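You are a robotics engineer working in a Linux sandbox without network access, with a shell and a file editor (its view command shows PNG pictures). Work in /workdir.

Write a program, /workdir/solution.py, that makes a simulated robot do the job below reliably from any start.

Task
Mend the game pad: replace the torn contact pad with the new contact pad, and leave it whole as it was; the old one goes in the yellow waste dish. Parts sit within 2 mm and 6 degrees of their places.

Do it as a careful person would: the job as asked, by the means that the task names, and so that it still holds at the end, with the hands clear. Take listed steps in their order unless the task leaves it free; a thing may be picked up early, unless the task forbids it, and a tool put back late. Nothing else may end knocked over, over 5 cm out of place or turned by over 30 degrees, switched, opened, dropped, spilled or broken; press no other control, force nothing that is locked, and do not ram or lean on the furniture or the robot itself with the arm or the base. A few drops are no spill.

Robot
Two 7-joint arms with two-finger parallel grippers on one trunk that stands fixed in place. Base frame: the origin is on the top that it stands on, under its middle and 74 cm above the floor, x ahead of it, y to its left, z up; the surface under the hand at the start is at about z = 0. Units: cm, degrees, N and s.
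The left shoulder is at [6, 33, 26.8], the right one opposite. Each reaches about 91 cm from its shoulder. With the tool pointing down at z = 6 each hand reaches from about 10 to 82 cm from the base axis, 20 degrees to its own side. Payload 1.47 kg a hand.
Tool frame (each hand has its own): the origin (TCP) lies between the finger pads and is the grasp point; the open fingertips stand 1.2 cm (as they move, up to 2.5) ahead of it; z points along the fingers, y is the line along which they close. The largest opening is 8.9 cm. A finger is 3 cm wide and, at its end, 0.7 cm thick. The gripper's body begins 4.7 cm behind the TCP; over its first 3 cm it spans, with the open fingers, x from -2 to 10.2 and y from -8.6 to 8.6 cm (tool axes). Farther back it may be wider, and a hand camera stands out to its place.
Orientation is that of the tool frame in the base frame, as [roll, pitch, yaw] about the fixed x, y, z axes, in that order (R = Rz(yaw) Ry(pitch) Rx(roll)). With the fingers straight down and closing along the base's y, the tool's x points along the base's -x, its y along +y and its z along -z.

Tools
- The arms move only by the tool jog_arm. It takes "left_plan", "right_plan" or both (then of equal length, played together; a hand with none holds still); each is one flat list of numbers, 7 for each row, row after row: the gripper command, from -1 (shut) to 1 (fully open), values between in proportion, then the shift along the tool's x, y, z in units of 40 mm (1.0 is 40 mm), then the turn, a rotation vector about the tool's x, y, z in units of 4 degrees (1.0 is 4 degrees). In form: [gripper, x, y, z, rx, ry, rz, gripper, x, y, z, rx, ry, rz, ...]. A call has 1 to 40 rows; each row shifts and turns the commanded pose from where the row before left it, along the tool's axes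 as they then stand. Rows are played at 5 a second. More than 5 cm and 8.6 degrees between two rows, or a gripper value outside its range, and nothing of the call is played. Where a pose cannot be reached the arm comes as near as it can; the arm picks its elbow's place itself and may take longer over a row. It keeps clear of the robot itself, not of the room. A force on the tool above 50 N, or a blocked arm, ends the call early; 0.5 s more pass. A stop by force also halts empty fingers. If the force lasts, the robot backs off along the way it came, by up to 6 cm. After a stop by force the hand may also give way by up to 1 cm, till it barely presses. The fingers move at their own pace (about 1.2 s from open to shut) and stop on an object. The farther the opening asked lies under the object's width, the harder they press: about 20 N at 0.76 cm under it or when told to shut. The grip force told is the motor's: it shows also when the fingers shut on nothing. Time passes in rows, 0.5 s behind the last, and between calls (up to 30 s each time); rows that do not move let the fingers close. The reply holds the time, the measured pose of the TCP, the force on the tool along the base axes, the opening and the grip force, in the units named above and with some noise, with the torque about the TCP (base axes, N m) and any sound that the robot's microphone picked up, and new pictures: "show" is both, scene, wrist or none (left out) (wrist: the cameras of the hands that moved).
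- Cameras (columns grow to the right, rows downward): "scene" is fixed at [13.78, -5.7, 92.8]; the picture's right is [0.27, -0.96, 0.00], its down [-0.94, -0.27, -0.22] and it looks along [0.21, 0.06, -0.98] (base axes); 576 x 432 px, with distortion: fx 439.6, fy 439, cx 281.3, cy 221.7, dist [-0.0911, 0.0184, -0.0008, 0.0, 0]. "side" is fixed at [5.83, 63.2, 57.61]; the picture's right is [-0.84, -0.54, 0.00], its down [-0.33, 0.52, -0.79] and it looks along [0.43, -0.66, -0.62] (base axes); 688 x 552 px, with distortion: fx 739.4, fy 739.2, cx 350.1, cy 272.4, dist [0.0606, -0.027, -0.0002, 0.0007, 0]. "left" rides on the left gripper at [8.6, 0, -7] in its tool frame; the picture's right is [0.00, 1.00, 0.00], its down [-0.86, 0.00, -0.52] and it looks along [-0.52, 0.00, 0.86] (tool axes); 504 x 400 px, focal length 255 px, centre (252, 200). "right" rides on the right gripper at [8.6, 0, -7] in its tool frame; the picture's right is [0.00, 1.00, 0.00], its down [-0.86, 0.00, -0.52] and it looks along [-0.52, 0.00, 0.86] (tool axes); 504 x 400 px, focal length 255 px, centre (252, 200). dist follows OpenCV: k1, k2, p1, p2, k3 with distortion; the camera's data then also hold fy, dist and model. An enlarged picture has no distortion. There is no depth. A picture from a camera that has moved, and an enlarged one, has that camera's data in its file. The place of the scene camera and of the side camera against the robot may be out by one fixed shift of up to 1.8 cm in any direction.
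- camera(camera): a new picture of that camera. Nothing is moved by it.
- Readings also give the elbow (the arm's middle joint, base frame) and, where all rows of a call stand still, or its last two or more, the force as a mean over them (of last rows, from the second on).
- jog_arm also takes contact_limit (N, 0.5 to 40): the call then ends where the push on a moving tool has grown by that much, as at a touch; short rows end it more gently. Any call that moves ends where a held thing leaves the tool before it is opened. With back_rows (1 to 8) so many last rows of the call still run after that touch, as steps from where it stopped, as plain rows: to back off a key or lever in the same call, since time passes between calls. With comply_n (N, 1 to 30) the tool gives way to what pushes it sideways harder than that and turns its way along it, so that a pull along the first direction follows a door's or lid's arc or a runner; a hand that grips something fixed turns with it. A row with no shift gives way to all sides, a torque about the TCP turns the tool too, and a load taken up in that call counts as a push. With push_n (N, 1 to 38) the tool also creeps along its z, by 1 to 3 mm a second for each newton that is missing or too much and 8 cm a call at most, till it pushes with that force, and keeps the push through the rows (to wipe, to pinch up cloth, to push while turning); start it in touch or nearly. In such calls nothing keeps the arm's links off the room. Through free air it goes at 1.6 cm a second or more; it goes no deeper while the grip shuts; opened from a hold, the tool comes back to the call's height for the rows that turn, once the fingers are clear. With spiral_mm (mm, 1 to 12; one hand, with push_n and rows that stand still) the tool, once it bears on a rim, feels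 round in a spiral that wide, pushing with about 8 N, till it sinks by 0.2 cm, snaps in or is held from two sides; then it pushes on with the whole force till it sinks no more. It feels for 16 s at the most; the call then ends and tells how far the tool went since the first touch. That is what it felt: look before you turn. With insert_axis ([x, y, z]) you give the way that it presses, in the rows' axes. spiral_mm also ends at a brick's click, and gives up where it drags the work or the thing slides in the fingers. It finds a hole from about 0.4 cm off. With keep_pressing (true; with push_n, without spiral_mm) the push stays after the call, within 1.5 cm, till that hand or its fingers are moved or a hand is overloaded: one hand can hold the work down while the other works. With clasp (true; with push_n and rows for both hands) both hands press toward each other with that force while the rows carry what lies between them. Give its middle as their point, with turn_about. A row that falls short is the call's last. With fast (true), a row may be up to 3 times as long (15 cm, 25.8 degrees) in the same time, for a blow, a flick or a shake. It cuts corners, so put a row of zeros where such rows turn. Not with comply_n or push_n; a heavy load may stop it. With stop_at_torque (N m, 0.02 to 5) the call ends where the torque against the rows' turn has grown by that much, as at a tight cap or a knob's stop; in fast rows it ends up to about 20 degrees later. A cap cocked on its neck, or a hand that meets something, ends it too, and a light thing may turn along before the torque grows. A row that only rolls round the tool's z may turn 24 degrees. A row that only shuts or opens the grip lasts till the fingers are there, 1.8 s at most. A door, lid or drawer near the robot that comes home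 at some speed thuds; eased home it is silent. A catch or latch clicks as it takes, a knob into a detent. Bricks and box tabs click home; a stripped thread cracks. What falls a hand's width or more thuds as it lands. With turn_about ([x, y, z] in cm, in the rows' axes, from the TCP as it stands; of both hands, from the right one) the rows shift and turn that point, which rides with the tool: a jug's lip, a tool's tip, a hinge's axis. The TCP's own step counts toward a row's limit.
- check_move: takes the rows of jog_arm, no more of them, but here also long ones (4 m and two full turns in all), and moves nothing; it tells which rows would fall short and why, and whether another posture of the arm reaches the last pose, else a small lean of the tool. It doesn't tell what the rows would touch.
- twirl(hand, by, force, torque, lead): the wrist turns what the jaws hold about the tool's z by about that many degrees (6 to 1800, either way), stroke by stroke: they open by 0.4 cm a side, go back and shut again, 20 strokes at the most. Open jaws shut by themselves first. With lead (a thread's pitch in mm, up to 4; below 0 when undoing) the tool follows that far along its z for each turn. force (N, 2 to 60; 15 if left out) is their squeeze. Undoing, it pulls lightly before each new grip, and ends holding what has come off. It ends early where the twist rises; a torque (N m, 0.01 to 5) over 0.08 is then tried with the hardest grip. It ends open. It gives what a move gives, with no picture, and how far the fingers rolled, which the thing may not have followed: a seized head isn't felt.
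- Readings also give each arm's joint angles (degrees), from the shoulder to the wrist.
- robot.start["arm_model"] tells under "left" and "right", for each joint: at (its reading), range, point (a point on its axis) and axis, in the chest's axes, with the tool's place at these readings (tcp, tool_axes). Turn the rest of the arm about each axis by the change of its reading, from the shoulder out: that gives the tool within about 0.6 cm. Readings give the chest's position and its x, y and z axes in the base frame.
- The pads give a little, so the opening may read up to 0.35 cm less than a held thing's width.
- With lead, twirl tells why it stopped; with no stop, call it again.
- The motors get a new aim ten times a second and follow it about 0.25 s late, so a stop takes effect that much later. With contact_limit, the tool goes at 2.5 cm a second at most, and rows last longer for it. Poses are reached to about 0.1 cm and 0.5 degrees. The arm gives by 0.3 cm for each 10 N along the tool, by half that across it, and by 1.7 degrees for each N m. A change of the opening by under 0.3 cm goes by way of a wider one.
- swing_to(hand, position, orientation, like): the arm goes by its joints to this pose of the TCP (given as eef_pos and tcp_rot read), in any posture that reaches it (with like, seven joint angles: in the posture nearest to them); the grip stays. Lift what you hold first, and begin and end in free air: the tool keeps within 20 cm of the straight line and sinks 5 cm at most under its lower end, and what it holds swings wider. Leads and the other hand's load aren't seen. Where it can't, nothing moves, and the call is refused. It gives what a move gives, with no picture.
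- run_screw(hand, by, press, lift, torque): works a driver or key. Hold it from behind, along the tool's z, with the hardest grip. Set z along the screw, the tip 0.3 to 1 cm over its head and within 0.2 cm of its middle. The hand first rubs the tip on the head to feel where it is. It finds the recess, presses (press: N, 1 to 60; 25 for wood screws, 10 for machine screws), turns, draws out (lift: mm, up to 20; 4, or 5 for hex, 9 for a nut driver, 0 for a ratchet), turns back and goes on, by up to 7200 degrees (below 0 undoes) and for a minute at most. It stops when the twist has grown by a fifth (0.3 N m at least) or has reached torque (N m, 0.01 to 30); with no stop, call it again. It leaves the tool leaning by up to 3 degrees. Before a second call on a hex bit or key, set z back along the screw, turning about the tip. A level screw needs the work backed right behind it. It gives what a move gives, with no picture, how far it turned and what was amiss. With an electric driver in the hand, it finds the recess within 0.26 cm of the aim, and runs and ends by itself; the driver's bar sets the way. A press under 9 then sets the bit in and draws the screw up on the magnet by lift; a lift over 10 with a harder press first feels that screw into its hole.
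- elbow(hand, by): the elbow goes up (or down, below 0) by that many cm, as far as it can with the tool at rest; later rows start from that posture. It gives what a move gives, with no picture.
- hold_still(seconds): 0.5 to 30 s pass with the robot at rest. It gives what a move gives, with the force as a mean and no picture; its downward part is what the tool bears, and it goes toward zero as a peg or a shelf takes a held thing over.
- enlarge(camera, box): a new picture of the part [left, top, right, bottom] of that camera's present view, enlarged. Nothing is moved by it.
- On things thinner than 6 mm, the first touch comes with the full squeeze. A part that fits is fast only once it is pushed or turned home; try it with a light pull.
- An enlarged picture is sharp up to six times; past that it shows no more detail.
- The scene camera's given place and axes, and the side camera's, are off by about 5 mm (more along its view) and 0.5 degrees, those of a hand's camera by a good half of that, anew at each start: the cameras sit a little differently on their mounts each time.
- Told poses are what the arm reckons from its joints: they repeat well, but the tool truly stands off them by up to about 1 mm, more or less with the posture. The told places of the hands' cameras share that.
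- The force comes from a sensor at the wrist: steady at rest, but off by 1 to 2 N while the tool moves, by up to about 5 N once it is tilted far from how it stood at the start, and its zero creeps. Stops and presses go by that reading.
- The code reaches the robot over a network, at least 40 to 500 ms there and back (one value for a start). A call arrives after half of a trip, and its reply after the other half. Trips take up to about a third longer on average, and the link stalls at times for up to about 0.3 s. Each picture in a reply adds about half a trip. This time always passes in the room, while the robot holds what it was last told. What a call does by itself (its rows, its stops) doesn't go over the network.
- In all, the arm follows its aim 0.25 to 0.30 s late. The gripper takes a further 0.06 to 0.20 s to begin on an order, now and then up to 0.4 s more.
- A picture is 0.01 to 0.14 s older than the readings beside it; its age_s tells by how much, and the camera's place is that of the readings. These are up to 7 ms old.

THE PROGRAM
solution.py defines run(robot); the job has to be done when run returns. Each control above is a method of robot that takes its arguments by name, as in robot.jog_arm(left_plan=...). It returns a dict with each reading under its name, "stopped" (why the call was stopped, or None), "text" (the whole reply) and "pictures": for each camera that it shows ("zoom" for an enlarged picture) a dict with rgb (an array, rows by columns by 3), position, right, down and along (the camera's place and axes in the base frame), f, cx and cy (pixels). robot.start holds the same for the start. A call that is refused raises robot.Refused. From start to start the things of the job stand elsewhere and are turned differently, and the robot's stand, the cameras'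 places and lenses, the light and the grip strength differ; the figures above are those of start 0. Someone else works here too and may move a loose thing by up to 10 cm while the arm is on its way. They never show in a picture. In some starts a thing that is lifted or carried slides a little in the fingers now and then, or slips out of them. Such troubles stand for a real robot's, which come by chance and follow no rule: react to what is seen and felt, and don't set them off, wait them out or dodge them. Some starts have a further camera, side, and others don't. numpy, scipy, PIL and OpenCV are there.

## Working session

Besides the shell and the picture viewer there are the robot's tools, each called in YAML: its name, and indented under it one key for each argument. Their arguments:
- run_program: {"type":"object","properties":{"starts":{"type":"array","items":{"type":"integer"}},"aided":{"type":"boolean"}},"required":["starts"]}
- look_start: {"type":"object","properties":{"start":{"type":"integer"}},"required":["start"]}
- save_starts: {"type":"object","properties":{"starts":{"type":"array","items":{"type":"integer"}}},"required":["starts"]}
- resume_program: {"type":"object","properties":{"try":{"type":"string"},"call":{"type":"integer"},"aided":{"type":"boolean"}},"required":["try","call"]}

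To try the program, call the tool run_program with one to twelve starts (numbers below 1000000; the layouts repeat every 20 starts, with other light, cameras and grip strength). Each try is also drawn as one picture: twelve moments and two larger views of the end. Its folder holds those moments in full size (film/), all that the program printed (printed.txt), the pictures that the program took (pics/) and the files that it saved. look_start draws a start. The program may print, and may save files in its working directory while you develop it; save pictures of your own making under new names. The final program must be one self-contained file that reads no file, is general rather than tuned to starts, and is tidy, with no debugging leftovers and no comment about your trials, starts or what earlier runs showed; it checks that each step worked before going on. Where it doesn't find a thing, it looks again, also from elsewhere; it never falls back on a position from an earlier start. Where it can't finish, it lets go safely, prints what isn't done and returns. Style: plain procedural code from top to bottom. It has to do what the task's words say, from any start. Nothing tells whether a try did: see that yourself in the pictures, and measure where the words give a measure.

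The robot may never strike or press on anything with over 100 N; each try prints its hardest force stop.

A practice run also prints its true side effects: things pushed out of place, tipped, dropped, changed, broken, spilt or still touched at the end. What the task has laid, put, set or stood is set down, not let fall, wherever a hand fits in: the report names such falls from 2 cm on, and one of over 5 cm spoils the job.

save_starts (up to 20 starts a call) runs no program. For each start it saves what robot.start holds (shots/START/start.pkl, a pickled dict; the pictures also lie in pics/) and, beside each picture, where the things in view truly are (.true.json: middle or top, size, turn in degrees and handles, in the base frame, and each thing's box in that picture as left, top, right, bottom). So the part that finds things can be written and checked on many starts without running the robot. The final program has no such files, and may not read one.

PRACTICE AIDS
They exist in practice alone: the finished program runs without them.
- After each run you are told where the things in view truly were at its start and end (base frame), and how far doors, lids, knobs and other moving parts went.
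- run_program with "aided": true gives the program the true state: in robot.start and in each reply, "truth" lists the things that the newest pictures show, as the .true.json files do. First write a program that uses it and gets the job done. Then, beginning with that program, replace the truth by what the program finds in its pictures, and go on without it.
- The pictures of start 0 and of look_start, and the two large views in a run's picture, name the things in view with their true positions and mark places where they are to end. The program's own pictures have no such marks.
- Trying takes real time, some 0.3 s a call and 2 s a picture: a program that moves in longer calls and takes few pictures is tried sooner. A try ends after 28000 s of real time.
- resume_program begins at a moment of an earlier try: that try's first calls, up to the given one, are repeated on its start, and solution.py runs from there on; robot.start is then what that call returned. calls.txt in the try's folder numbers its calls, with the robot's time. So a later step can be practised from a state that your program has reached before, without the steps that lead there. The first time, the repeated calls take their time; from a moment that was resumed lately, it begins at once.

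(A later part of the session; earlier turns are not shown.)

```bash
cd /workdir; cat src/a_head.py src/b_models.py
```

```text
"""Mend the game pad: take it apart, swap the torn contact pad for the new one, and put it together again.

The left arm does the work and its hand camera does the seeing. Every thing is described by a few
convex solids, whose edges are fitted to the pictures and which also tell where the fingers have room.
Lengths are in cm, angles in degrees, forces in N. Poses are 4 x 4 matrices in the base frame.
"""
import itertools
import re
from types import SimpleNamespace

import cv2
import numpy as np
from scipy import ndimage
from scipy.optimize import linprog
from scipy.spatial import ConvexHull
from scipy.spatial.transform import Rotation


# ---------------------------------------------------------------------------------------------- poses

def place(x=0.0, y=0.0, z=0.0, yaw=0.0):
    return nudge([x, y, z, 0, 0, yaw])


def nudge(step):
    """The pose given by a shift and a rotation vector."""
    pose = np.eye(4)
    pose[:3, :3] = Rotation.from_rotvec(step[3:6], degrees=True).as_matrix()
    pose[:3, 3] = step[:3]
    return pose


def pitched(by):
    return nudge([0, 0, 0, 0, by, 0])


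def raised(pose, by):
    return place(z=by) @ pose


def difference(start, end):
    """The shift and rotation vector that lead from start to end, in the axes of start."""
    step = inverse(start) @ end
    return np.r_[step[:3, 3], Rotation.from_matrix(step[:3, :3]).as_rotvec(degrees=True)]


def near(one, other, shift, turn):
    step = difference(one, other)
    return np.linalg.norm(step[:3]) < shift and np.linalg.norm(step[3:]) < turn


def inverse(pose):
    return np.linalg.inv(pose)


def moved(pose, points):
    return np.asarray(points, float) @ pose[:3, :3].T + pose[:3, 3]


def unit(vectors):
    return vectors / (np.linalg.norm(vectors, axis=-1, keepdims=True) + 1e-9)


def yaw_of(pose):
    return np.degrees(np.arctan2(-pose[0, 1], pose[1, 1]))


def tilt_of(pose):
    return np.degrees(np.arccos(np.clip(pose[2, 2], -1, 1)))


# --------------------------------------------------------------------------------------------- solids

def solid(points, colour):
    """The convex hull of the points, with its planes and with the two faces of each edge."""
    points = np.array(points, float)
    hull = ConvexHull(points)
    face = np.repeat(np.arange(len(hull.simplices)), 3)
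    other = hull.neighbors.ravel()
    ends = hull.simplices[:, [[1, 2], [0, 2], [0, 1]]].reshape(-1, 2)
    normals = hull.equations[:, :3]
    real = (face < other) & (np.sum(normals[face] * normals[other], 1) < 0.9999)
    corners = points[hull.vertices]
    centre = (corners.min(0) + corners.max(0)) / 2
    return SimpleNamespace(
        planes=np.unique(hull.equations.round(5), axis=0), corners=corners, centre=centre,
        radius=np.linalg.norm(corners - centre, axis=1).max(), edges=points[ends[real]],
        sides=np.stack([normals[face[real]], normals[other[real]]], 1), colour=np.array(colour, float))


def block(x, y, z, colour, corner=0.0, edge=0.0):
    """A box between the given limits; corner rounds it as seen from above, edge rounds its top and bottom."""
    low, high = np.sort([x, y, z]).T
    corner = max(corner, edge)
    core = (high - low) / 2 - [corner, corner, edge]
    arc = np.radians([0, 30, 60, 90])
    octant = [core + [(corner - edge + edge * np.cos(b)) * np.cos(a),
                      (corner - edge + edge * np.cos(b)) * np.sin(a), edge * np.sin(b)] for a in arc for b in arc]
    signs = np.array([[i, j, k] for i in (-1, 1) for j in (-1, 1) for k in (-1, 1)])
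    return solid((signs[:, None] * octant).reshape(-1, 3) + (low + high) / 2, colour)


def post(x, y, rings, colour):
    """A round solid through rings of (radius, height)."""
    angles = np.radians(np.arange(0, 360, 22.5))
    return solid([[x + r * np.cos(a), y + r * np.sin(a), z] for r, z in rings for a in angles], colour)


def wall(outline, thickness, z, colour):
    """Solids along the inside of a closed outline that runs counter-clockwise."""
    outer = np.array(outline, float)
    inner = inset(outer, thickness)
    return [solid([[*p, h] for p in (outer[i - 1], outer[i], inner[i - 1], inner[i]) for h in z], colour)
            for i in range(len(outer))]


def inset(outline, by):
    along = unit(np.roll(outline, -1, 0) - outline)
    normal = unit(along + np.roll(along, 1, 0)) @ [[0, 1], [-1, 0]]
    return outline + by * normal / np.sum(normal * (along @ [[0, 1], [-1, 0]]), 1, keepdims=True)


def corners_of(solids):
    return np.concatenate([piece.corners for piece in solids])


def cast(things, origin, rays):
    """Follows unit rays to the first of the (solids, pose) things: depth, its index, colour and normal."""
    depth, owner = np.full(len(rays), 1e6), np.full(len(rays), -1)
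    colour, normal = np.zeros((len(rays), 3)), np.zeros((len(rays), 3))
    for index, (solids, pose) in enumerate(things):
        offset = pose[:3, 3] - origin
        size = max(piece.radius + np.linalg.norm(piece.centre) for piece in solids)
        toward = np.flatnonzero(offset @ offset - (rays @ offset) ** 2 < size ** 2)
        start, ways = moved(inverse(pose), origin), rays[toward] @ pose[:3, :3]
        for piece in solids if len(toward) else ():
            offset = piece.centre - start
            close = offset @ offset - (ways @ offset) ** 2 < piece.radius ** 2
            if not close.any():
                continue
            slope = ways[close] @ piece.planes[:, :3].T + 1e-12
            reach = -(piece.planes[:, :3] @ start + piece.planes[:, 3]) / slope
            entries = np.where(slope < 0, reach, -np.inf)
            entry, which = entries.max(1), toward[close]
            hit = (entry > 0) & (entry < np.where(slope > 0, reach, np.inf).min(1)) & (entry < depth[which])
            which = which[hit]
            depth[which], owner[which], colour[which] = entry[hit], index, piece.colour
            normal[which] = piece.planes[entries[hit].argmax(1), :3] @ pose[:3, :3].T
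    return depth, owner, colour, normal


def tops(things, points):
    """The height of the things under each point, and the index of the thing there."""
    above = np.array([30, 0, 2e4])
    rays = np.c_[points[:, :2], np.zeros(len(points))] - above
    rays /= np.linalg.norm(rays, axis=1, keepdims=True)
    depth, owner, _, _ = cast(things, above, rays)
    return above[2] + depth * rays[:, 2], owner

# --------------------------------------------------------------------------------------------- shapes
# Each part has its origin on its underside, with x away from the robot and y along the game pad.

RED, BLACK, WHITE, CREAM = (187, 80, 65), (48, 47, 47), (200, 200, 195), (190, 187, 168)
GREEN, GREY, YELLOW, METAL = (112, 138, 118), (130, 132, 141), (185, 148, 40), (185, 185, 180)
BLUE, KHAKI, COPPER, FOIL = (60, 115, 175), (168, 152, 70), (175, 105, 50), (205, 205, 208)

HALF_RIM = np.array([(-2.5, 2.41), (-2.64, 2.8), (-3.0, 3.15), (-3.54, 3.43), (-4.4, 3.78), (-5.17, 4.2),
                     (-5.74, 4.76), (-6.09, 5.31), (-6.19, 5.8), (-6.09, 6.29), (-5.74, 6.88), (-5.1, 7.25),
                     (-4.3, 7.42), (-3.4, 7.5), (-2.0, 7.48), (-0.19, 7.36), (1.35, 7.2), (1.97, 7.03),
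                     (2.35, 6.71), (2.5, 6.26)])
RIM = np.r_[HALF_RIM[::-1], HALF_RIM * [1, -1]]
SIGNS = (-1, 1)
RAILS = (1.2, -5.15)


def shell(levels):
    """The game pad's outline, set in by the given amounts at the given heights, as a body and two grips."""
    rings = [np.c_[inset(RIM, by), np.full(len(RIM), z)] for by, z in levels]
    groups = ([*range(6), 19, 20, *range(34, 40)], range(4, 17), range(23, 36), [4, 16, 17, 18], [35, 23, 22, 21])
    return [solid(np.concatenate([ring[list(group)] for ring in rings]), RED) for group in groups]


def pad_shape(colour):
    dots = [post(x, y, [(0.24, 0.5), (0.24, 0.61)], BLACK) for x, y in ((0.8, 0), (-0.8, 0), (0, 0.8), (0, -0.8))]
    return dots + [block((-1.4, 1.4), (-1.4, 1.4), (0, 0.48), colour, 0.47),
                   block((-1.4, 1.4), (-1.4, 1.4), (0.1, 0.6), colour, 0.47, 0.12)]


def rear_shape():
    return shell([(0, 0), (0, 1.41), (0.08, 1.9), (0.28, 2.03), (0.78, 2.11)]) + [
        block((-1.05, 1.08), (-2.19, 2.19), (2.0, 2.115), (75, 75, 72))]


def cell_shape():
    return [block((-1.4, 1.4), (-1.29, 1.29), (0.01, 0.79), FOIL, edge=0.15)] + [
        block((1.32 * s, 1.6 * s), (-1.3, 1.3), (0, 0.8), YELLOW, edge=0.09) for s in SIGNS]


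def key_shape():
    return [block((0.4, 1.17), (-1.2, 1.2), (0, 1.8), BLACK, edge=0.2),
            block((0.1, 0.55), (-0.71, 0.71), (0.5, 1.76), BLACK),
            block((-0.23, 0.12), (-0.71, 0.71), (0, 1.76), BLACK),
            block((-1.12, -0.2), (-0.71, 0.71), (1.37, 1.55), (80, 80, 84))]


def motor_shape():
    return [block((-0.95, 1.0), (-0.79, 0.79), (0, 1.19), METAL, edge=0.25),
            block((-1.0, -0.8), (-0.8, 0.8), (0, 1.2), YELLOW, edge=0.08),
            block((0.41, 0.98), (-0.49, 0.49), (1.1, 1.37), BLACK),
            block((0.38, 2.68), (-0.5, 0.5), (1.35, 1.5), COPPER)]


def frame_shape():
    solids = [block((-1.8, 1.8), (-5.4, 5.4), (0.34, 0.5), CREAM)]
    for s in SIGNS:
        solids += [block((1.66 * s, 1.8 * s), (-0.5, 0.5), (0.4, 0.68), CREAM),
                   post(0, 1.5 * s, [(0.26, 0), (0.26, 0.505)], (60, 65, 55))]
        solids += [block((1.4 * t, 1.7 * t), (5.0 * s, 5.3 * s), (0, 0.4), CREAM) for t in SIGNS]
    return solids


def board_shape():
    return [block((-1.8, 1.8), (-5.5, 5.5), (0, 0.16), (55, 100, 58)),
            block((1.15, 1.8), (-0.46, 0.46), (0.1, 0.36), METAL),
            block((-1.26, -0.75), (-4.0, -2.78), (0.1, 0.34), WHITE),
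            block((-0.83, 0.05), (2.78, 3.62), (0.1, 0.3), BLACK)]


def jig_shape():
    """The jig with the front shell and the arrow key rubber in it; its origin is on the table, under the cell."""
    solids = [block((-7.65, 4.28), (-9.74, 9.74), (0, 0.92), GREY)] + shell([(0.08, 2.0), (0, 2.2)])
    solids += wall(RIM, 0.18, (2.2, 2.6), RED)
    solids += [block((-1.4, 1.4), (-5.8, -3.0), (2.2, 2.8), BLUE, 0.52),
               block((-2.0, 2.0), (-1.8, 1.8), (0.7, 2.0), BLACK)]
    for s in SIGNS:
        solids += [block((-3.73, -0.1), (7.5 * s, 8.88 * s), (0.7, 2.45), BLACK),
                   post(0, 1.5 * s, [(0.36, 2.2), (0.36, 2.9)], RED),
                   post(0, 1.5 * s, [(0.19, 2.9), (0.19, 3.7), (0.07, 4.1)], RED)]
        solids += [post(x, y * s, [(0.17, 2.2), (0.17, 2.75), (0.07, 3.1)], RED)
                   for x, y in ((2.05, 1.85), (-2.15, 6.9), (-5.7, 5.6))]
    return solids


def mat_shape():
    return [block((-14.93, 14.93), (-9.43, 9.43), (0, 0.4), GREY, 0.9)] + [
        block((x - 1, x + 1), (-y, y), (0.3, 1.2), GREY) for x, y in zip(RAILS, (4, 4.2))]


def dish_shape():
    turns = np.radians(np.add.outer([0, 90, 180, 270], [0, 30, 60, 90]).ravel())
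    corners = np.repeat([(4.48, 3.48), (-4.48, 3.48), (-4.48, -3.48), (4.48, -3.48)], 4, 0)
    rim = corners + np.c_[np.cos(turns), np.sin(turns)]
    return wall(rim, 0.4, (0.35, 2.3), YELLOW) + [block((-5.2, 5.2), (-4.2, 4.2), (0, 0.4), YELLOW, 0.7)]


def tip(opening):
    """How far the fingertips stand ahead of the TCP."""
    return np.sqrt(5.5 ** 2 - (0.8935 - opening / 2) ** 2) - 3.004


def finger_shape(opening):
    """What hides the view: both fingers and their links in the tool frame, with a margin."""
    end, inner = tip(opening) + 0.1, opening / 2
    solids = []
    for s in SIGNS:
        solids += [block((-1.65, 1.65), (s * (inner - 0.08), s * (inner + 0.8)), (end - 4.4, end), BLACK),
                   block((-0.9, 0.9), (s * inner, s * (inner + 1.5)), (end - 4.4, end - 0.85), BLACK),
                   solid([(x * 1.7, s * y, z) for x in SIGNS for y, z in (
                       (inner + 0.5, end - 3.6), (inner + 2.0, end - 3.6), (1.0, -4.7), (7.5, -4.7))], BLACK)]
    return solids + [block((-2, 3.7), (-8.6, 8.6), (-5.5, -4.7), WHITE)]


def hand_points(opening):
    """Points on the underside of the fingers, of the gripper's body and of the wrist, in the tool frame."""
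    end, inner = tip(opening), opening / 2
    patches = [((-1.5, 1.5, 21), (inner + 0.06, inner + 0.7, 6), end),
               ((-0.8, 0.8, 7), (inner + 0.7, inner + 1.45, 4), end - 0.85),
               ((-1.5, 1.5, 5), (inner + 0.7, inner + 2.3, 3), end - 3.0),
               ((-2, 11, 8), (0, 8.6, 6), -4.7)] + [((-6, 6, 2), (0, 4, 3), -z) for z in range(12, 24, 2)]
    return np.array([(x, s * y, z) for xs, ys, z in patches for x in np.linspace(*xs) for y in np.linspace(*ys)
                     for s in SIGNS])


def thing(solids, seat=(0, 0, 0), aside=(0, 0), repeats=1, snaps=False, grips=()):
    """The seat and the wished place aside are given in the jig's frame; repeats counts the yaws that look alike."""
    return SimpleNamespace(solids=solids, seat=place(*seat), aside=aside, repeats=repeats, snaps=snaps, grips=grips)


def grip_at(x, depths, heading, width, opening, slides, leans=(30, -30)):
    """Where the fingertips go in the part's frame, at best and at the least, how far they may be shifted
    along the part and how the hand may lean."""
    stances = [(slide, 0) for slide in slides] + [(0, lean) for lean in leans]
    return SimpleNamespace(x=x, depths=depths, heading=heading, width=width, opening=opening, stances=stances)


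SHORT, MEDIUM, LONG = (0, -0.6, 0.6), (0, -0.6, 0.6, -1.2, 1.2), (0, -1.2, 1.2, -2.5, 2.5, -4, 4)
PAD_GRIPS = [grip_at(0, (0.25, 0.45), 90, 2.8, 3.15, MEDIUM)]
CELL_GRIPS = [grip_at(0, (0.25, 0.55), 90, 3.2, 4.0, MEDIUM), grip_at(0, (0.25, 0.55), 0, 2.6, 3.4, MEDIUM)]
KEY_GRIPS = [grip_at(0.8, (0.5, 1.1), 0, 2.4, 3.1, (1.1, 0.5, -0.1, -0.9))]
MOTOR_GRIPS = [grip_at(0, (0.5, 0.8), 0, 1.6, 2.4, MEDIUM)]
SHELL_GRIPS = [grip_at(0, (0.6, 1.05), 90, 5.0, 6.5, SHORT, ())]
FRAME_GRIPS = [grip_at(0, (0.09, 0.36), 90, 3.6, 4.3, LONG, ())]
BOARD_GRIPS = [grip_at(0, (-0.22, 0.02), 90, 3.6, 4.3, LONG, ()), grip_at(1.45, (0.17, 0.26), 90, 0.7, 1.3, SHORT, ())]
THINGS = {
    'table': thing([block((-30, 110), (-90, 90), (-1, 0), GREEN)]),
    'mat': thing(mat_shape()),
    'jig': thing(jig_shape()),
    'dish': thing(dish_shape(), repeats=2),
    'rear shell': thing(rear_shape(), (0, 0, 2.6), (11.5, 23.5), 1, True, SHELL_GRIPS),
    'cell': thing(cell_shape(), (0, 0, 3.6), (11, 0), 2, True, CELL_GRIPS),
    'left key': thing(key_shape(), (2.1, 3.8, 2.2), (7.5, 6.5), 1, True, KEY_GRIPS),
    'right key': thing(key_shape(), (2.1, -3.8, 2.2), (7.5, -6.5), 1, True, KEY_GRIPS),
    'left motor': thing(motor_shape(), (-4.1, 5.3, 2.2), (12, 10), 1, True, MOTOR_GRIPS),
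    'right motor': thing(motor_shape(), (-4.1, -5.3, 2.2), (12, -10), 1, True, MOTOR_GRIPS),
    'frame': thing(frame_shape(), (0, 0, 3.06), (-13.5, 0), 2, True, FRAME_GRIPS),
    'board': thing(board_shape(), (0, 0, 2.9), (0, 16), 1, False, BOARD_GRIPS),
    'torn pad': thing(pad_shape(KHAKI), (0, 4.4, 2.2), (0, -16), 4, False, PAD_GRIPS),
    'new pad': thing(pad_shape(WHITE), (0, 4.4, 2.2), (8, 10), 4, False, PAD_GRIPS),
}
COVERING = ['rear shell', 'cell', 'left key', 'right key', 'left motor', 'right motor', 'frame', 'board']

state = SimpleNamespace()


class Trouble(Exception):
    """The job cannot be finished."""


class Mishap(Exception):
    """A step went wrong and can be tried again."""


def scene(*without):
    return [(THINGS[name].solids, pose) for name, pose in state.poses.items() if name not in without]
```

```bash
cd /workdir; cat src/c_see.py src/d_move.py
```

```text
# --------------------------------------------------------------------------------------------- seeing

def camera_of(view):
    return view.camera @ state.lens


def pixels(view, points):
    local = moved(inverse(camera_of(view)), points)
    return view.centre + view.f * local[:, :2] / np.maximum(local[:, 2:], 0.1)


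def rays_through(view, spots):
    return unit(np.c_[(spots - view.centre) / view.f, np.ones(len(spots))] @ camera_of(view)[:3, :3].T)


def sample(image, spots):
    spots = np.asarray(spots, np.float32)
    return cv2.remap(image, spots[..., 0], spots[..., 1], cv2.INTER_LINEAR, borderMode=cv2.BORDER_REPLICATE)


def in_picture(view, spots, margin=4):
    return ((spots > margin) & (spots < np.array(view.image.shape[1::-1]) - margin)).all(-1)


def tone(colour):
    """Colours on a scale on which a change of the light is a shift."""
    return np.log(np.asarray(colour, np.float32) + 20)


def render(view, spots, things):
    """What the things would look like at these pixels; the fingers count as one more thing behind the last.
    Steep faces are shaded, except those of foil, which mirrors its surroundings."""
    depth, owner, colour, normal = cast(things + [(view.fingers, view.tool)], camera_of(view)[:3, 3],
                                        rays_through(view, spots))
    light = np.where((colour == FOIL).all(1), 1, 0.52 + 0.48 * normal[:, 2])
    return depth, owner, tone(colour * light[:, None])


def outline(view, solids, pose, others):
    """Points on the edges that the view should show, their direction across and the change of tone across."""
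    eye = camera_of(view)[:3, 3]
    edges = np.concatenate([piece.edges for piece in solids])
    sides = np.concatenate([piece.sides for piece in solids])
    facing = np.einsum('esk,ek->es', sides, moved(inverse(pose), eye) - edges[:, 0]) > 0
    sharp = np.sum(sides[:, 0] * sides[:, 1], 1) < 0.6
    edges = edges[(facing[:, 0] != facing[:, 1]) | (facing.all(1) & sharp)]
    flat = pixels(view, moved(pose, edges.reshape(-1, 3))).reshape(-1, 2, 2)
    length = np.minimum(np.linalg.norm(flat[:, 1] - flat[:, 0], axis=1), 2000)
    total = np.cumsum(length)
    stations = np.arange(1.0, total[-1], max(3.0, total[-1] / 900))
    which = np.searchsorted(total, stations)
    share = (total[which] - stations) / length[which]
    points = edges[which, 1] + share[:, None] * (edges[which, 0] - edges[which, 1])
    across = unit(flat[which, 1] - flat[which, 0]) @ [[0, 1], [-1, 0]]
    spots = pixels(view, moved(pose, points))
    inside = in_picture(view, spots)
    points, across, spots = points[inside], across[inside], spots[inside]
    distance = np.linalg.norm(moved(pose, points) - eye, axis=1)
    things = [(solids, pose)] + others
    depth, owner, shade = render(view, np.r_[spots - across, spots + across], things)
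    depth, owner, shade = depth.reshape(2, -1), owner.reshape(2, -1), shade.reshape(2, -1, 3)
    change = shade[1] - shade[0]
    shown = ((owner == 0) & (np.abs(depth - distance) < 0.3)).any(0) & (depth > distance - 0.3).all(0)
    shown &= (owner < len(things)).all(0) & (np.linalg.norm(change, axis=1) > 0.2)
    return points[shown], across[shown], change[shown]


def edge_evidence(view, solids, pose, others, reach):
    """For each outline point, how much the picture looks like that edge at 41 steps across it, and by how
    many of these steps it goes across when the thing or the camera is nudged."""
    points, across, change = outline(view, solids, pose, others)
    if len(points) < 3:
        return np.zeros((0, 41)), np.zeros((0, 12)), np.zeros(0)
    world = moved(pose, points)
    spots = pixels(view, world)
    camera = camera_of(view)
    scale = view.f / np.median(moved(inverse(camera), world)[:, 2])
    step = max(reach * scale / 20, 0.25)
    blur = max(0.9, 0.7 * step)
    image = cv2.GaussianBlur(view.image, (0, 0), blur)
    line = spots[:, None] + across[:, None] * (np.arange(-20, 21) * step)[:, None]
    jump = sample(image, line + 1.6 * blur * across[:, None]) - sample(image, line - 1.6 * blur * across[:, None])
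    along = np.maximum(np.einsum('nsk,nk->ns', jump, unit(change)), 0)
    along *= (along / (np.linalg.norm(jump, axis=2) + 1e-6)) ** 2
    slopes = []
    for axis in np.eye(6) * 0.01:
        slopes.append((pixels(view, moved(pose @ nudge(axis), points)),
                       pixels(view, moved(camera @ nudge(-axis) @ inverse(camera), world))))
    slopes = np.einsum('awnk,nk->nwa', np.array(slopes) - spots, across).reshape(-1, 12) / 0.01 / step
    return along, slopes, np.full(len(points), step / scale)


def best_step(evidence, slopes, spread, offset):
    """Searches the nudge that lays most outline points on edges, by narrowing random trials."""
    random = np.random.default_rng(0)
    rows = np.arange(len(evidence))
    free = np.flatnonzero(spread)
    worth = np.pad(evidence / (evidence + 0.25), ((0, 0), (1, 1)))
    mean, shape = np.zeros(len(free)), np.diag(np.minimum(spread[free], 9 / np.abs(slopes[:, free]).max(0)) ** 2)
    best = mean
    for blur in (2.0, 1.2, 0.8, 0.5, 0.5):
        smooth = cv2.GaussianBlur(worth, (9, 1), blur)
        trials = np.r_[[best], random.multivariate_normal(mean, shape, 1200)]
        cells = np.clip(np.rint(trials @ slopes[:, free].T) + 21, 0, 42).astype(int)
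        score = smooth[rows, cells].mean(1) - 0.006 * np.sum(((trials + offset[free]) / spread[free]) ** 2, 1)
        top = trials[np.argsort(-score)[:40]]
        best, mean = top[0], top.mean(0)
        shape = 1.3 * np.cov(top.T).reshape(len(free), -1) + 0.01 * shape
    step = np.zeros(12)
    step[free] = best
    return step


def polished(evidence, slopes, size, spread, offset, step, tolerance):
    """Refines a nudge by robust least squares on the nearest edges; also gives the share of points that fit."""
    left, middle, right = evidence[:, :-2], evidence[:, 1:-1], evidence[:, 2:]
    peak = (middle > left) & (middle >= right) & (middle > np.maximum(0.05, 0.2 * evidence.max(1, keepdims=True)))
    places = np.arange(-19, 20) + 0.5 * (right - left) / np.maximum(2 * middle - left - right, 1e-6)
    places = np.where(peak, places, 1e3)
    rows, free = np.arange(len(evidence)), np.flatnonzero(spread)
    width = np.maximum(tolerance / size, 3.0)
    for _ in range(8):
        gaps = places - (slopes @ step)[:, None]
        nearest = np.abs(gaps).argmin(1)
        gap, strength = gaps[rows, nearest], middle[rows, nearest]
        weight = np.maximum(1 - (gap / width) ** 2, 0) ** 2 * strength / (strength + 0.15) * (size / 0.07) ** 2
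        system = slopes[:, free].T * weight
        step[free] += np.linalg.solve(system @ slopes[:, free] + np.diag(spread[free] ** -2.0),
                                      system @ gap - (step + offset)[free] / spread[free] ** 2)
    return step, np.mean(np.abs(gap) < 0.7 * width)


def fit(views, solids, guess, others, spread, lens_spread=(0,) * 6):
    """Fits a thing to the views. The spreads tell how far off the guess (in its own axes) and the camera may be.
    Gives the pose and the share of its outline that the pictures confirm."""
    spread = np.array([*spread, *lens_spread], float)
    pose, lens, share = guess, state.lens, 0.0
    size = max(piece.radius + np.linalg.norm(piece.centre) for piece in solids)
    reach = min(2.5 * max(spread[:3].max(), np.radians(spread[3:6].max()) * size, spread[6:9].max()), 1.2)
    for reach in (reach, max(reach / 2, 0.2), max(reach / 4, 0.15), 0.15):
        found = [edge_evidence(view, solids, pose, others, reach) for view in views]
        evidence, slopes, step_size = (np.concatenate(column) for column in zip(*found))
        if len(evidence) < 20:
            return pose, 0.0
        offset = np.r_[difference(guess, pose), difference(lens, state.lens)]
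        step = best_step(evidence, slopes, spread, offset) if reach > 0.15 else np.zeros(12)
        step, share = polished(evidence, slopes, step_size, spread, offset, step, 0.05 + 0.008 * size)
        pose, state.lens = pose @ nudge(step[:6]), state.lens @ nudge(step[6:])
    return pose, share


def best_fit(views, solids, guesses, others, spread):
    pose, _ = max((fit(views, solids, guess, others, spread) for guess in guesses), key=lambda result: result[1])
    return fit(views, solids, pose, others, spread)


def pixel_grid(view, step):
    return np.mgrid[0:view.image.shape[0]:step, 0:view.image.shape[1]:step][::-1].transpose(1, 2, 0) + 0.5


def mismatch(image, expected):
    """From 0 where a colour is as expected to 1 where it is another; a mere shadow counts little."""
    change = image - expected
    light = change.mean(-1)
    hue = np.linalg.norm(change - light[..., None], axis=-1)
    return np.minimum((hue / (0.07 + 0.6 * np.std(expected, axis=-1))) ** 2 + (light / 0.8) ** 2, 1)


def colours_agree(view, solids, pose):
    spots = pixel_grid(view, 4)
    _, owner, expected = render(view, spots.reshape(-1, 2), [(solids, pose)])
    errors = mismatch(sample(view.image, spots).reshape(-1, 3), expected)[owner == 0]
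    return errors.sum() < 0.9 * len(errors)


def likeness(first, later, solids, pose, sinks):
    """How well a later view of a held thing matches the first one, if it has sunk by these amounts in the hand."""
    spots = pixel_grid(first, 2)
    inside = render(first, spots.reshape(-1, 2), [(solids, pose)])[1].reshape(spots.shape[:2]) == 0
    spots = spots[ndimage.binary_erosion(inside, iterations=2)][:, None]
    blur = max(1.0, 0.04 * first.f / np.linalg.norm(pose[:3, 3] - first.camera[:3, 3]))
    patterns = []
    for view in (first, later):
        slopes = np.concatenate(np.gradient(cv2.GaussianBlur(view.image, (0, 0), blur), axis=(0, 1)), -1)
        patterns.append(slopes / (np.linalg.norm(slopes, axis=-1, keepdims=True) + 0.06 / blur))
    shifts = pixels(first, pose[:3, 3] + np.outer(sinks, first.tool[:3, 2])) - pixels(first, [pose[:3, 3]])
    before = sample(patterns[0], spots).ravel()
    after = sample(patterns[1], (spots + shifts - first.centre) * later.f / first.f + later.centre)
    return unit(after.transpose(1, 0, 2).reshape(len(sinks), -1)) @ unit(before)


def proposals(view, solids, others, support=0.0):
    """Where a view from straight above shows colours like the thing's, that the other things do not explain.
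    Gives poses with a score, the best first."""
    spots = pixel_grid(view, 2)
    image = sample(view.image, spots)
    _, owner, expected = render(view, spots.reshape(-1, 2), others)
    seen = (owner < len(others)).reshape(spots.shape[:2])
    odd = seen * mismatch(image, expected.reshape(image.shape))
    eye = camera_of(view)[:3, 3]
    top = corners_of(solids)[:, 2].max()
    scale = view.f / (eye[2] - support - top) / 2
    half = int(scale * (np.linalg.norm(corners_of(solids)[:, :2], axis=1).max() + 1))
    middle = pixels(view, [[eye[0], eye[1], support]])[0]
    patch = np.mgrid[-half:half + 1, -half:half + 1][::-1].transpose(1, 2, 0) * 2 + middle
    rays = rays_through(view, patch.reshape(-1, 2))
    gain = {tuple(piece.colour): odd - 0.7 * seen * mismatch(image, tone(piece.colour)) for piece in solids}
    found = []
    for yaw in range(0, 360, 10):
        _, owner, colour, _ = cast([(solids, place(eye[0], eye[1], support, yaw))], eye, rays)
        body = (owner == 0).reshape(patch.shape[:2])
        ring = ndimage.binary_dilation(body, iterations=max(2, int(0.6 * scale))) & ~body
        score = -0.6 * cv2.filter2D(odd, -1, ring / ring.sum(), borderType=cv2.BORDER_CONSTANT)
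        for shade, image_gain in gain.items():
            mask = (colour == shade).all(1).reshape(body.shape)
            score += cv2.filter2D(image_gain, -1, mask / body.sum(), borderType=cv2.BORDER_CONSTANT)
        for _ in range(3):
            row, column = np.unravel_index(score.argmax(), score.shape)
            found.append((score[row, column], rays_through(view, spots[None, row, column])[0], yaw))
            cv2.circle(score, (int(column), int(row)), half, -1, -1)
    poses = []
    for score, ray, yaw in sorted(found, key=lambda entry: -entry[0]):
        lifted = [(pieces, raised(pose, 0.8 * top)) for pieces, pose in others]
        x, y, z = eye + ray * cast(lifted, eye, ray[None])[0][0]
        pose = place(x, y, z - 0.8 * top, yaw)
        if not any(near(pose, other, 1.5, 25) for other, _ in poses):
            poses.append((pose, score))
    return poses


# --------------------------------------------------------------------------------------------- moving

DOWN = np.diag([-1.0, 1.0, -1.0, 1.0])
SHOULDER = np.array([6.0, 33.0])
LEANS = (-32, 67)
CELL = 0.5
GRID = np.stack(np.meshgrid(np.arange(0, 80, CELL), np.arange(-45, 55, CELL), indexing='ij'), -1)


def tool_pose():
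    pose = place(*state.reading['left_eef_pos'])
    pose[:3, :3] = Rotation.from_euler('xyz', state.reading['left_tcp_rot'], degrees=True).as_matrix()
    return pose


def bearing_of(tool):
    return np.degrees(np.arctan2(*(tool[:2, 3] - SHOULDER)[::-1]))


def wrist_of(tool):
    """How far the hand is turned against the arm; the wrist cannot go round through zero."""
    return (yaw_of(tool) - bearing_of(tool) + 10) % 360 - 10


def lean_of(tool):
    """How far the hand leans, counted positive with its camera side up."""
    return (np.degrees(np.arctan2(tool[2, 0], -tool[2, 2])) + 160) % 360 - 160


def way(start, end, step, turn_step=7.5):
    """Poses on the straight line from start to end, turning the way that the wrist can go."""
    turn = bearing_of(end) + wrist_of(end) - bearing_of(start) - wrist_of(start)
    lean = difference(place(yaw=turn) @ start, end) * [0, 0, 0, 1, 1, 1]
    shift = end[:3, 3] - start[:3, 3]
    count = int(max(np.linalg.norm(shift) / step, (abs(turn) + np.linalg.norm(lean)) / turn_step)) + 1
    poses = []
    for share in np.arange(1, count + 1) / count:
        poses.append(place(yaw=turn * share) @ start @ nudge(lean * share))
        poses[-1][:3, 3] = start[:3, 3] + shift * share
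    return poses


def rows_along(poses):
    return [float(value) for before, after in zip([state.aim] + poses, poses)
            for value in (state.grip, *difference(before, after) / 4)]


def follow(poses, touch=None):
    """Moves the tool through the poses and counts the parts that snap in or pop out. Tells whether it got to the last one."""
    for first in range(0, len(poses), 40):
        stretch = poses[first:first + 40]
        limit = {'contact_limit': touch} if touch else {}
        state.reading = state.robot.jog_arm(left_plan=rows_along(stretch), **limit)
        for sound in re.findall('snap|pop', ''.join(re.findall('heard:.*', state.reading['text']))):
            state.snapped = max(0, state.snapped + (1 if sound == 'snap' else -1))
            state.sound = sound
        if state.reading['stopped'] or 'out of reach' in state.reading['text']:
            state.aim = tool_pose()
            if 'left the tool' in (state.reading['stopped'] or ''):
                raise Mishap('it slipped out of the fingers')
            return False
        state.aim = stretch[-1] @ nudge(difference(stretch[-1], tool_pose()) / 2)
    return True


def move(target, step, touch=None):
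    return follow(way(state.aim, target, step), touch)


def set_opening(width):
    grip = float(np.clip(width / 4.44 - 1, -1, 1))
    if grip != state.grip:
        state.grip = grip
        follow([state.aim])


def overhead(tool):
    """The tool pose, raised so far that the hand and what it holds pass over everything on the table."""
    points = hand_points(state.reading['left_opening'])
    if state.load:
        points = np.r_[points, moved(state.held, corners_of(THINGS[state.load].solids))]
    highest = max(moved(pose, corners_of(solids))[:, 2].max() for solids, pose in scene(state.load))
    return raised(tool, max(0.0, highest + (0.45 if state.load else 1.2) - moved(tool, points)[:, 2].min()))


def cross(target):
    """Goes straight up if need be, and then across to above the target."""
    start, end = overhead(state.aim), overhead(target)
    poses = way(state.aim, start, 1.5) + [start] if start[2, 3] > state.aim[2, 3] + 0.15 else []
    if not follow(poses + way(start, end, 3.0)):
        raise Mishap('the hand did not get there')


def on_grid(values, points):
    return ndimage.map_coordinates(values, ((points[:, :2] - GRID[0, 0]) / CELL).T, order=0, mode='nearest')


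def has_room(tool, openings, *without):
    points = np.concatenate([moved(tool, hand_points(opening)) for opening in openings])
    return (points[:, 2] > np.maximum(tops(scene(*without), points)[0], on_grid(state.strange, points)) - 0.02).all()


def reachable(tool):
    if not 12 < wrist_of(tool) < 325:
        return False
    poses = way(overhead(state.aim), overhead(tool), 5.0, 20.0)
    points = np.concatenate([moved(pose, hand_points(8.9)) for pose in poses[len(poses) // 2:]])
    if (points[:, 2] < on_grid(state.strange, points) + 1.5).any():
        return False
    return 'every row is in reach' in state.robot.check_move(left_plan=rows_along(poses + [tool]))['text']


def swing(hand, position, yaw, joints):
    state.reading = state.robot.swing_to(hand=hand, position=position, orientation=[180, 0, yaw - 180], like=joints)
    state.aim = tool_pose()


def go_home():
    swing('left', [38.6, 14.2, 30.1], 90, [30, -20, 0, 125, 0, 75, -60])
```

```bash
cd /workdir; cat src/e_find.py
```

```text
# -------------------------------------------------------------------------------------------- finding

SURE, CERTAIN = 0.45, 0.6
SURVEY = [(30, -2), (32, 22), (42, -12), (20, 8)]


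def pose_of(picture):
    camera = place(*picture['position'])
    camera[:3, :3] = Rotation.from_matrix(np.c_[picture['right'], picture['down'], picture['along']]).as_matrix()
    return camera


def view_of(picture):
    return SimpleNamespace(image=tone(picture['rgb']) - state.tint, camera=pose_of(picture), f=picture['f'],
                           centre=np.array([picture['cx'], picture['cy']]) - 0.5,
                           tool=pose_of(picture) @ inverse(state.mount),
                           fingers=finger_shape(state.reading['left_opening']))


def look(solids=None, pose=None, margin=1.0):
    """A picture from the hand camera; given a thing, it is enlarged round that."""
    whole = view_of(state.robot.start['pictures']['left'])
    whole.camera = tool_pose() @ state.mount
    full = size = np.array(whole.image.shape[1::-1])
    if solids:
        spots = pixels(whole, moved(pose, corners_of(solids)))
        border = 2 * margin * whole.f / np.linalg.norm(pose[:3, 3] - whole.camera[:3, 3])
        size = full * np.clip(((np.ptp(spots, axis=0) + border) / full).max(), 0.3, 1)
    if size[0] > 0.9 * full[0]:
        return view_of(state.robot.camera(camera='left')['pictures']['left'])
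    corner = np.clip((spots.min(0) + spots.max(0) - size) / 2, 0, full - size)
    box = [int(value) for value in (*corner, *(corner + size))]
    return view_of(state.robot.enlarge(camera='left', box=box)['pictures']['zoom'])


def look_from(point, distance, pitch, headings, count, *zoom):
    """Views of the point from as many of the headings as are wanted and can be reached."""
    views = []
    set_opening(8.88)
    for heading in headings:
        tool = place(yaw=heading) @ pitched(pitch) @ DOWN
        tool[:3, 3] = point - moved(tool @ state.mount, [0, 0, distance])
        if len(views) < count and reachable(tool):
            cross(tool)
            views.append(look(*zoom))
    return views


def look_down(x, y, height, *zoom):
    """A view from straight above the place, in a list; from nearer to the middle if the arm cannot get there."""
    for share in (0, 0.25, 0.5):
        point = [x + share * (32 - x), y + share * (5 - y), 0]
        views = look_from(point, height, 31.1, (90, 135, 180, 45), 1, *zoom)
        if views:
            return views
    return []


def candidates(view, solids, others):
    """Groups of proposed poses, one group for each place within the arm's range."""
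    groups, size = [], np.linalg.norm(corners_of(solids), axis=1).max()
    for pose, score in proposals(view, solids, others):
        free = on_grid(state.strange, pose[None, :3, 3])[0] < 0.6
        if score > 0.08 and free and 4 < pose[0, 3] < 70 and -40 < pose[1, 3] < 55:
            same = [group for group in groups if np.linalg.norm(group[0][:2, 3] - pose[:2, 3]) < 2 + 0.6 * size]
            (same[0] if same else groups).append(pose if same else [pose])
    return groups[:3]


def find_game_pad():
    """Finds the closed game pad in its jig. Seen from three sides, it also shows how the camera sits."""
    closed = THINGS['jig'].solids + [solid(moved(THINGS[name].seat, piece.corners), piece.colour) for name in
                                     ('rear shell', 'left key', 'right key') for piece in THINGS[name].solids]
    for view in survey():
        for guess, *_ in candidates(view, closed, scene()):
            views = look_from(moved(guess, [-1.8, 0, 2.5]), 20, 0, (90, 180, 0, 135, 45), 3, closed, guess, 2.0)
            views.append(view)
            state.lens = np.eye(4)
            pose, _ = fit(views, closed, guess, scene(), (0.6, 0.6, 0, 0, 0, 3), (0.3, 0.3, 0.5, 0.3, 0.3, 0.3))
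            pose, share = fit(views, closed, pose, scene(), (0.1, 0.1, 0, 0, 0, 1), (0.1, 0.1, 0.1, 0.2, 0.2, 0.2))
            if share > SURE and len(views) > 2:
                state.poses['jig'] = pose
                for name in COVERING + ['torn pad']:
                    state.poses[name] = pose @ THINGS[name].seat
                return
    raise Trouble('the game pad was not found')


def survey():
    """Views of the whole table from above; each is taken when it is first asked for."""
    for index, (x, y) in enumerate(SURVEY):
        if index == len(state.survey):
            state.survey.append(look_down(x, y, 46))
        yield from state.survey[index]


def map_strange_things():
    """Marks whatever else the survey shows on the table. What stands beyond the game pad, as the leaflet
    does, is taken to rise steeply from its near edge."""
    points = np.c_[GRID.reshape(-1, 2), np.zeros(GRID[..., 0].size)]
    odd, seen = np.zeros(len(points)), np.zeros(len(points))
    for view in itertools.islice(survey(), 2):
        spots = pixels(view, points)
        owner = render(view, spots, scene())[1]
        shown = in_picture(view, spots) & (owner < len(state.poses))
        colours = sample(view.image, spots.reshape(GRID.shape)).reshape(-1, 3)
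        odd += shown * (owner == 0) * mismatch(colours, tone(GREEN))
        seen += shown
    odd = (odd > 0.7 * seen).reshape(GRID.shape[:2])
    nearest = ndimage.distance_transform_edt(seen.reshape(odd.shape) == 0, return_indices=True)[1]
    odd = ndimage.binary_opening(odd[tuple(nearest)], np.ones((8, 8)))
    ramp = 1.4 * CELL * np.cumsum(odd & (GRID[..., 0] > state.poses['jig'][0, 3]), axis=0)
    state.strange = np.maximum(ndimage.maximum_filter1d(ramp, 7, axis=1), 0.5 * odd)


def settled(name, pose):
    """The pose in which the thing would come to rest at that place: flat, or leaning on what is under it."""
    corners = corners_of(THINGS[name].solids)
    low, high = corners.min(0) * 0.85, corners.max(0) * 0.85
    under = np.mgrid[low[0]:high[0]:15j, low[1]:high[1]:15j, 1:2].reshape(3, -1).T
    flat = place(pose[0, 3], pose[1, 3], 0, yaw_of(pose))
    heights = tops(scene(name)[:1 if name == 'mat' else None], moved(flat, under))[0]
    rise_x, rise_y, level = linprog([0, 0, 1], -under, -heights, bounds=(None, None)).x
    return flat @ nudge([0, 0, level, np.degrees(np.arctan(rise_y)), -np.degrees(np.arctan(rise_x)), 0])


def toppled(solids, pose, upright):
    """Poses that a small thing could have if it has fallen over: the pose upside down, and tumbles of the upright one."""
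    corners = corners_of(solids)
    middle = (corners.min(0) + corners.max(0)) / 2
    poses = [pose @ place(*middle) @ nudge([0, 0, 0, 180, 0, 0]) @ place(*-middle)]
    for yaw, pitch in itertools.product(range(0, 360, 45), range(45, 360, 45)):
        tumble = place(yaw=yaw) @ pitched(pitch) @ place(*-middle)
        poses.append(upright @ place(*middle[:2], -moved(tumble, corners)[:, 2].min()) @ tumble)
    return poses


def examine(name, guesses, view):
    """Takes a close look at a place where the view shows something like the thing. Gives a pose and its share."""
    solids, others = THINGS[name].solids, scene(name)
    corners = corners_of(solids)
    views = look_from(moved(guesses[0], corners.mean(0)), 14.5 + 0.8 * np.linalg.norm(corners, axis=1).max(), 0,
                      (90, 180, 135, 20, 45, 225), 2, solids, guesses[0], 2.5)
    if not views:
        return guesses[0], 0.0
    views.append(view)
    spread = (0.6, 0.6, 0, 0, 0, 7)
    if name in state.poses:
        spread = (0.6, 0.6, 0.4, 7, 7, 7)
        leaning = [settled(name, guess) for guess in guesses]
        guesses = guesses + [pose for pose, guess in zip(leaning, guesses) if not near(pose, guess, 0.3, 4)]
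    pose, share = best_fit(views, solids, guesses, others, spread)
    if name in state.poses and np.ptp(corners, axis=0).max() < 4 and share < 0.8:
        fallen, fallen_share = best_fit(views, solids, toppled(solids, pose, guesses[0]), others, spread)
        if fallen_share > share + 0.1:
            pose, share = fallen, fallen_share
    twins = [other for key, other in state.poses.items() if key != name and key.split()[-1] == name.split()[-1]]
    if any(near(pose, twin, 1, 180) for twin in twins) or not any(colours_agree(v, solids, pose) for v in views[:-1]):
        return pose, 0.0
    flat = settled(name, pose)
    if tilt_of(flat) < 0.5 and near(flat, pose, 0.3, 7):
        flat, flat_share = fit(views, solids, flat, others, (0.15, 0.15, 0, 0, 0, 2))
        pose = flat if flat_share > share - 0.07 else pose
    return pose, share


def search(name):
    """Looks for a thing from above, first round its last place, and examines what could be it."""
    solids, last, views = THINGS[name].solids, state.poses.get(name), survey()
    if last is not None:
        stations = [(*last[:2, 3], 28, solids, last, 11)] + [(x, y, 40) for x, y in SURVEY]
        views = (view for station in stations for view in look_down(*station))
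    for view in views:
        groups, best = candidates(view, solids, scene(name)), (None, 0.0)
        if last is not None:
            pose, share = fit([view], solids, settled(name, last), scene(name), (0.6, 0.6, 0, 0, 0, 7))
            if share > SURE:
                groups.append([pose])
        for guesses in groups:
            best = max(best, examine(name, guesses[:8], view), key=lambda result: result[1])
            if best[1] > CERTAIN:
                break
        if best[1] > SURE:
            turns = [best[0] @ place(yaw=yaw) for yaw in range(0, 360, 360 // THINGS[name].repeats)]
            state.poses[name] = best[0] if last is None else max(turns, key=lambda turn: turn[:3, 0] @ last[:3, 0])
            return
    raise Trouble(f'the {name} was not found')


def check(name, shift, turn):
    """Fits a resting thing to a new picture. Tells whether it is there, about where it was."""
    solids, pose = THINGS[name].solids, state.poses[name]
    pose, share = fit([look(solids, pose)], solids, pose, scene(name), (shift, shift, 0, 0, 0, turn))
    if share > SURE:
        state.poses[name] = pose
    return share > SURE
```

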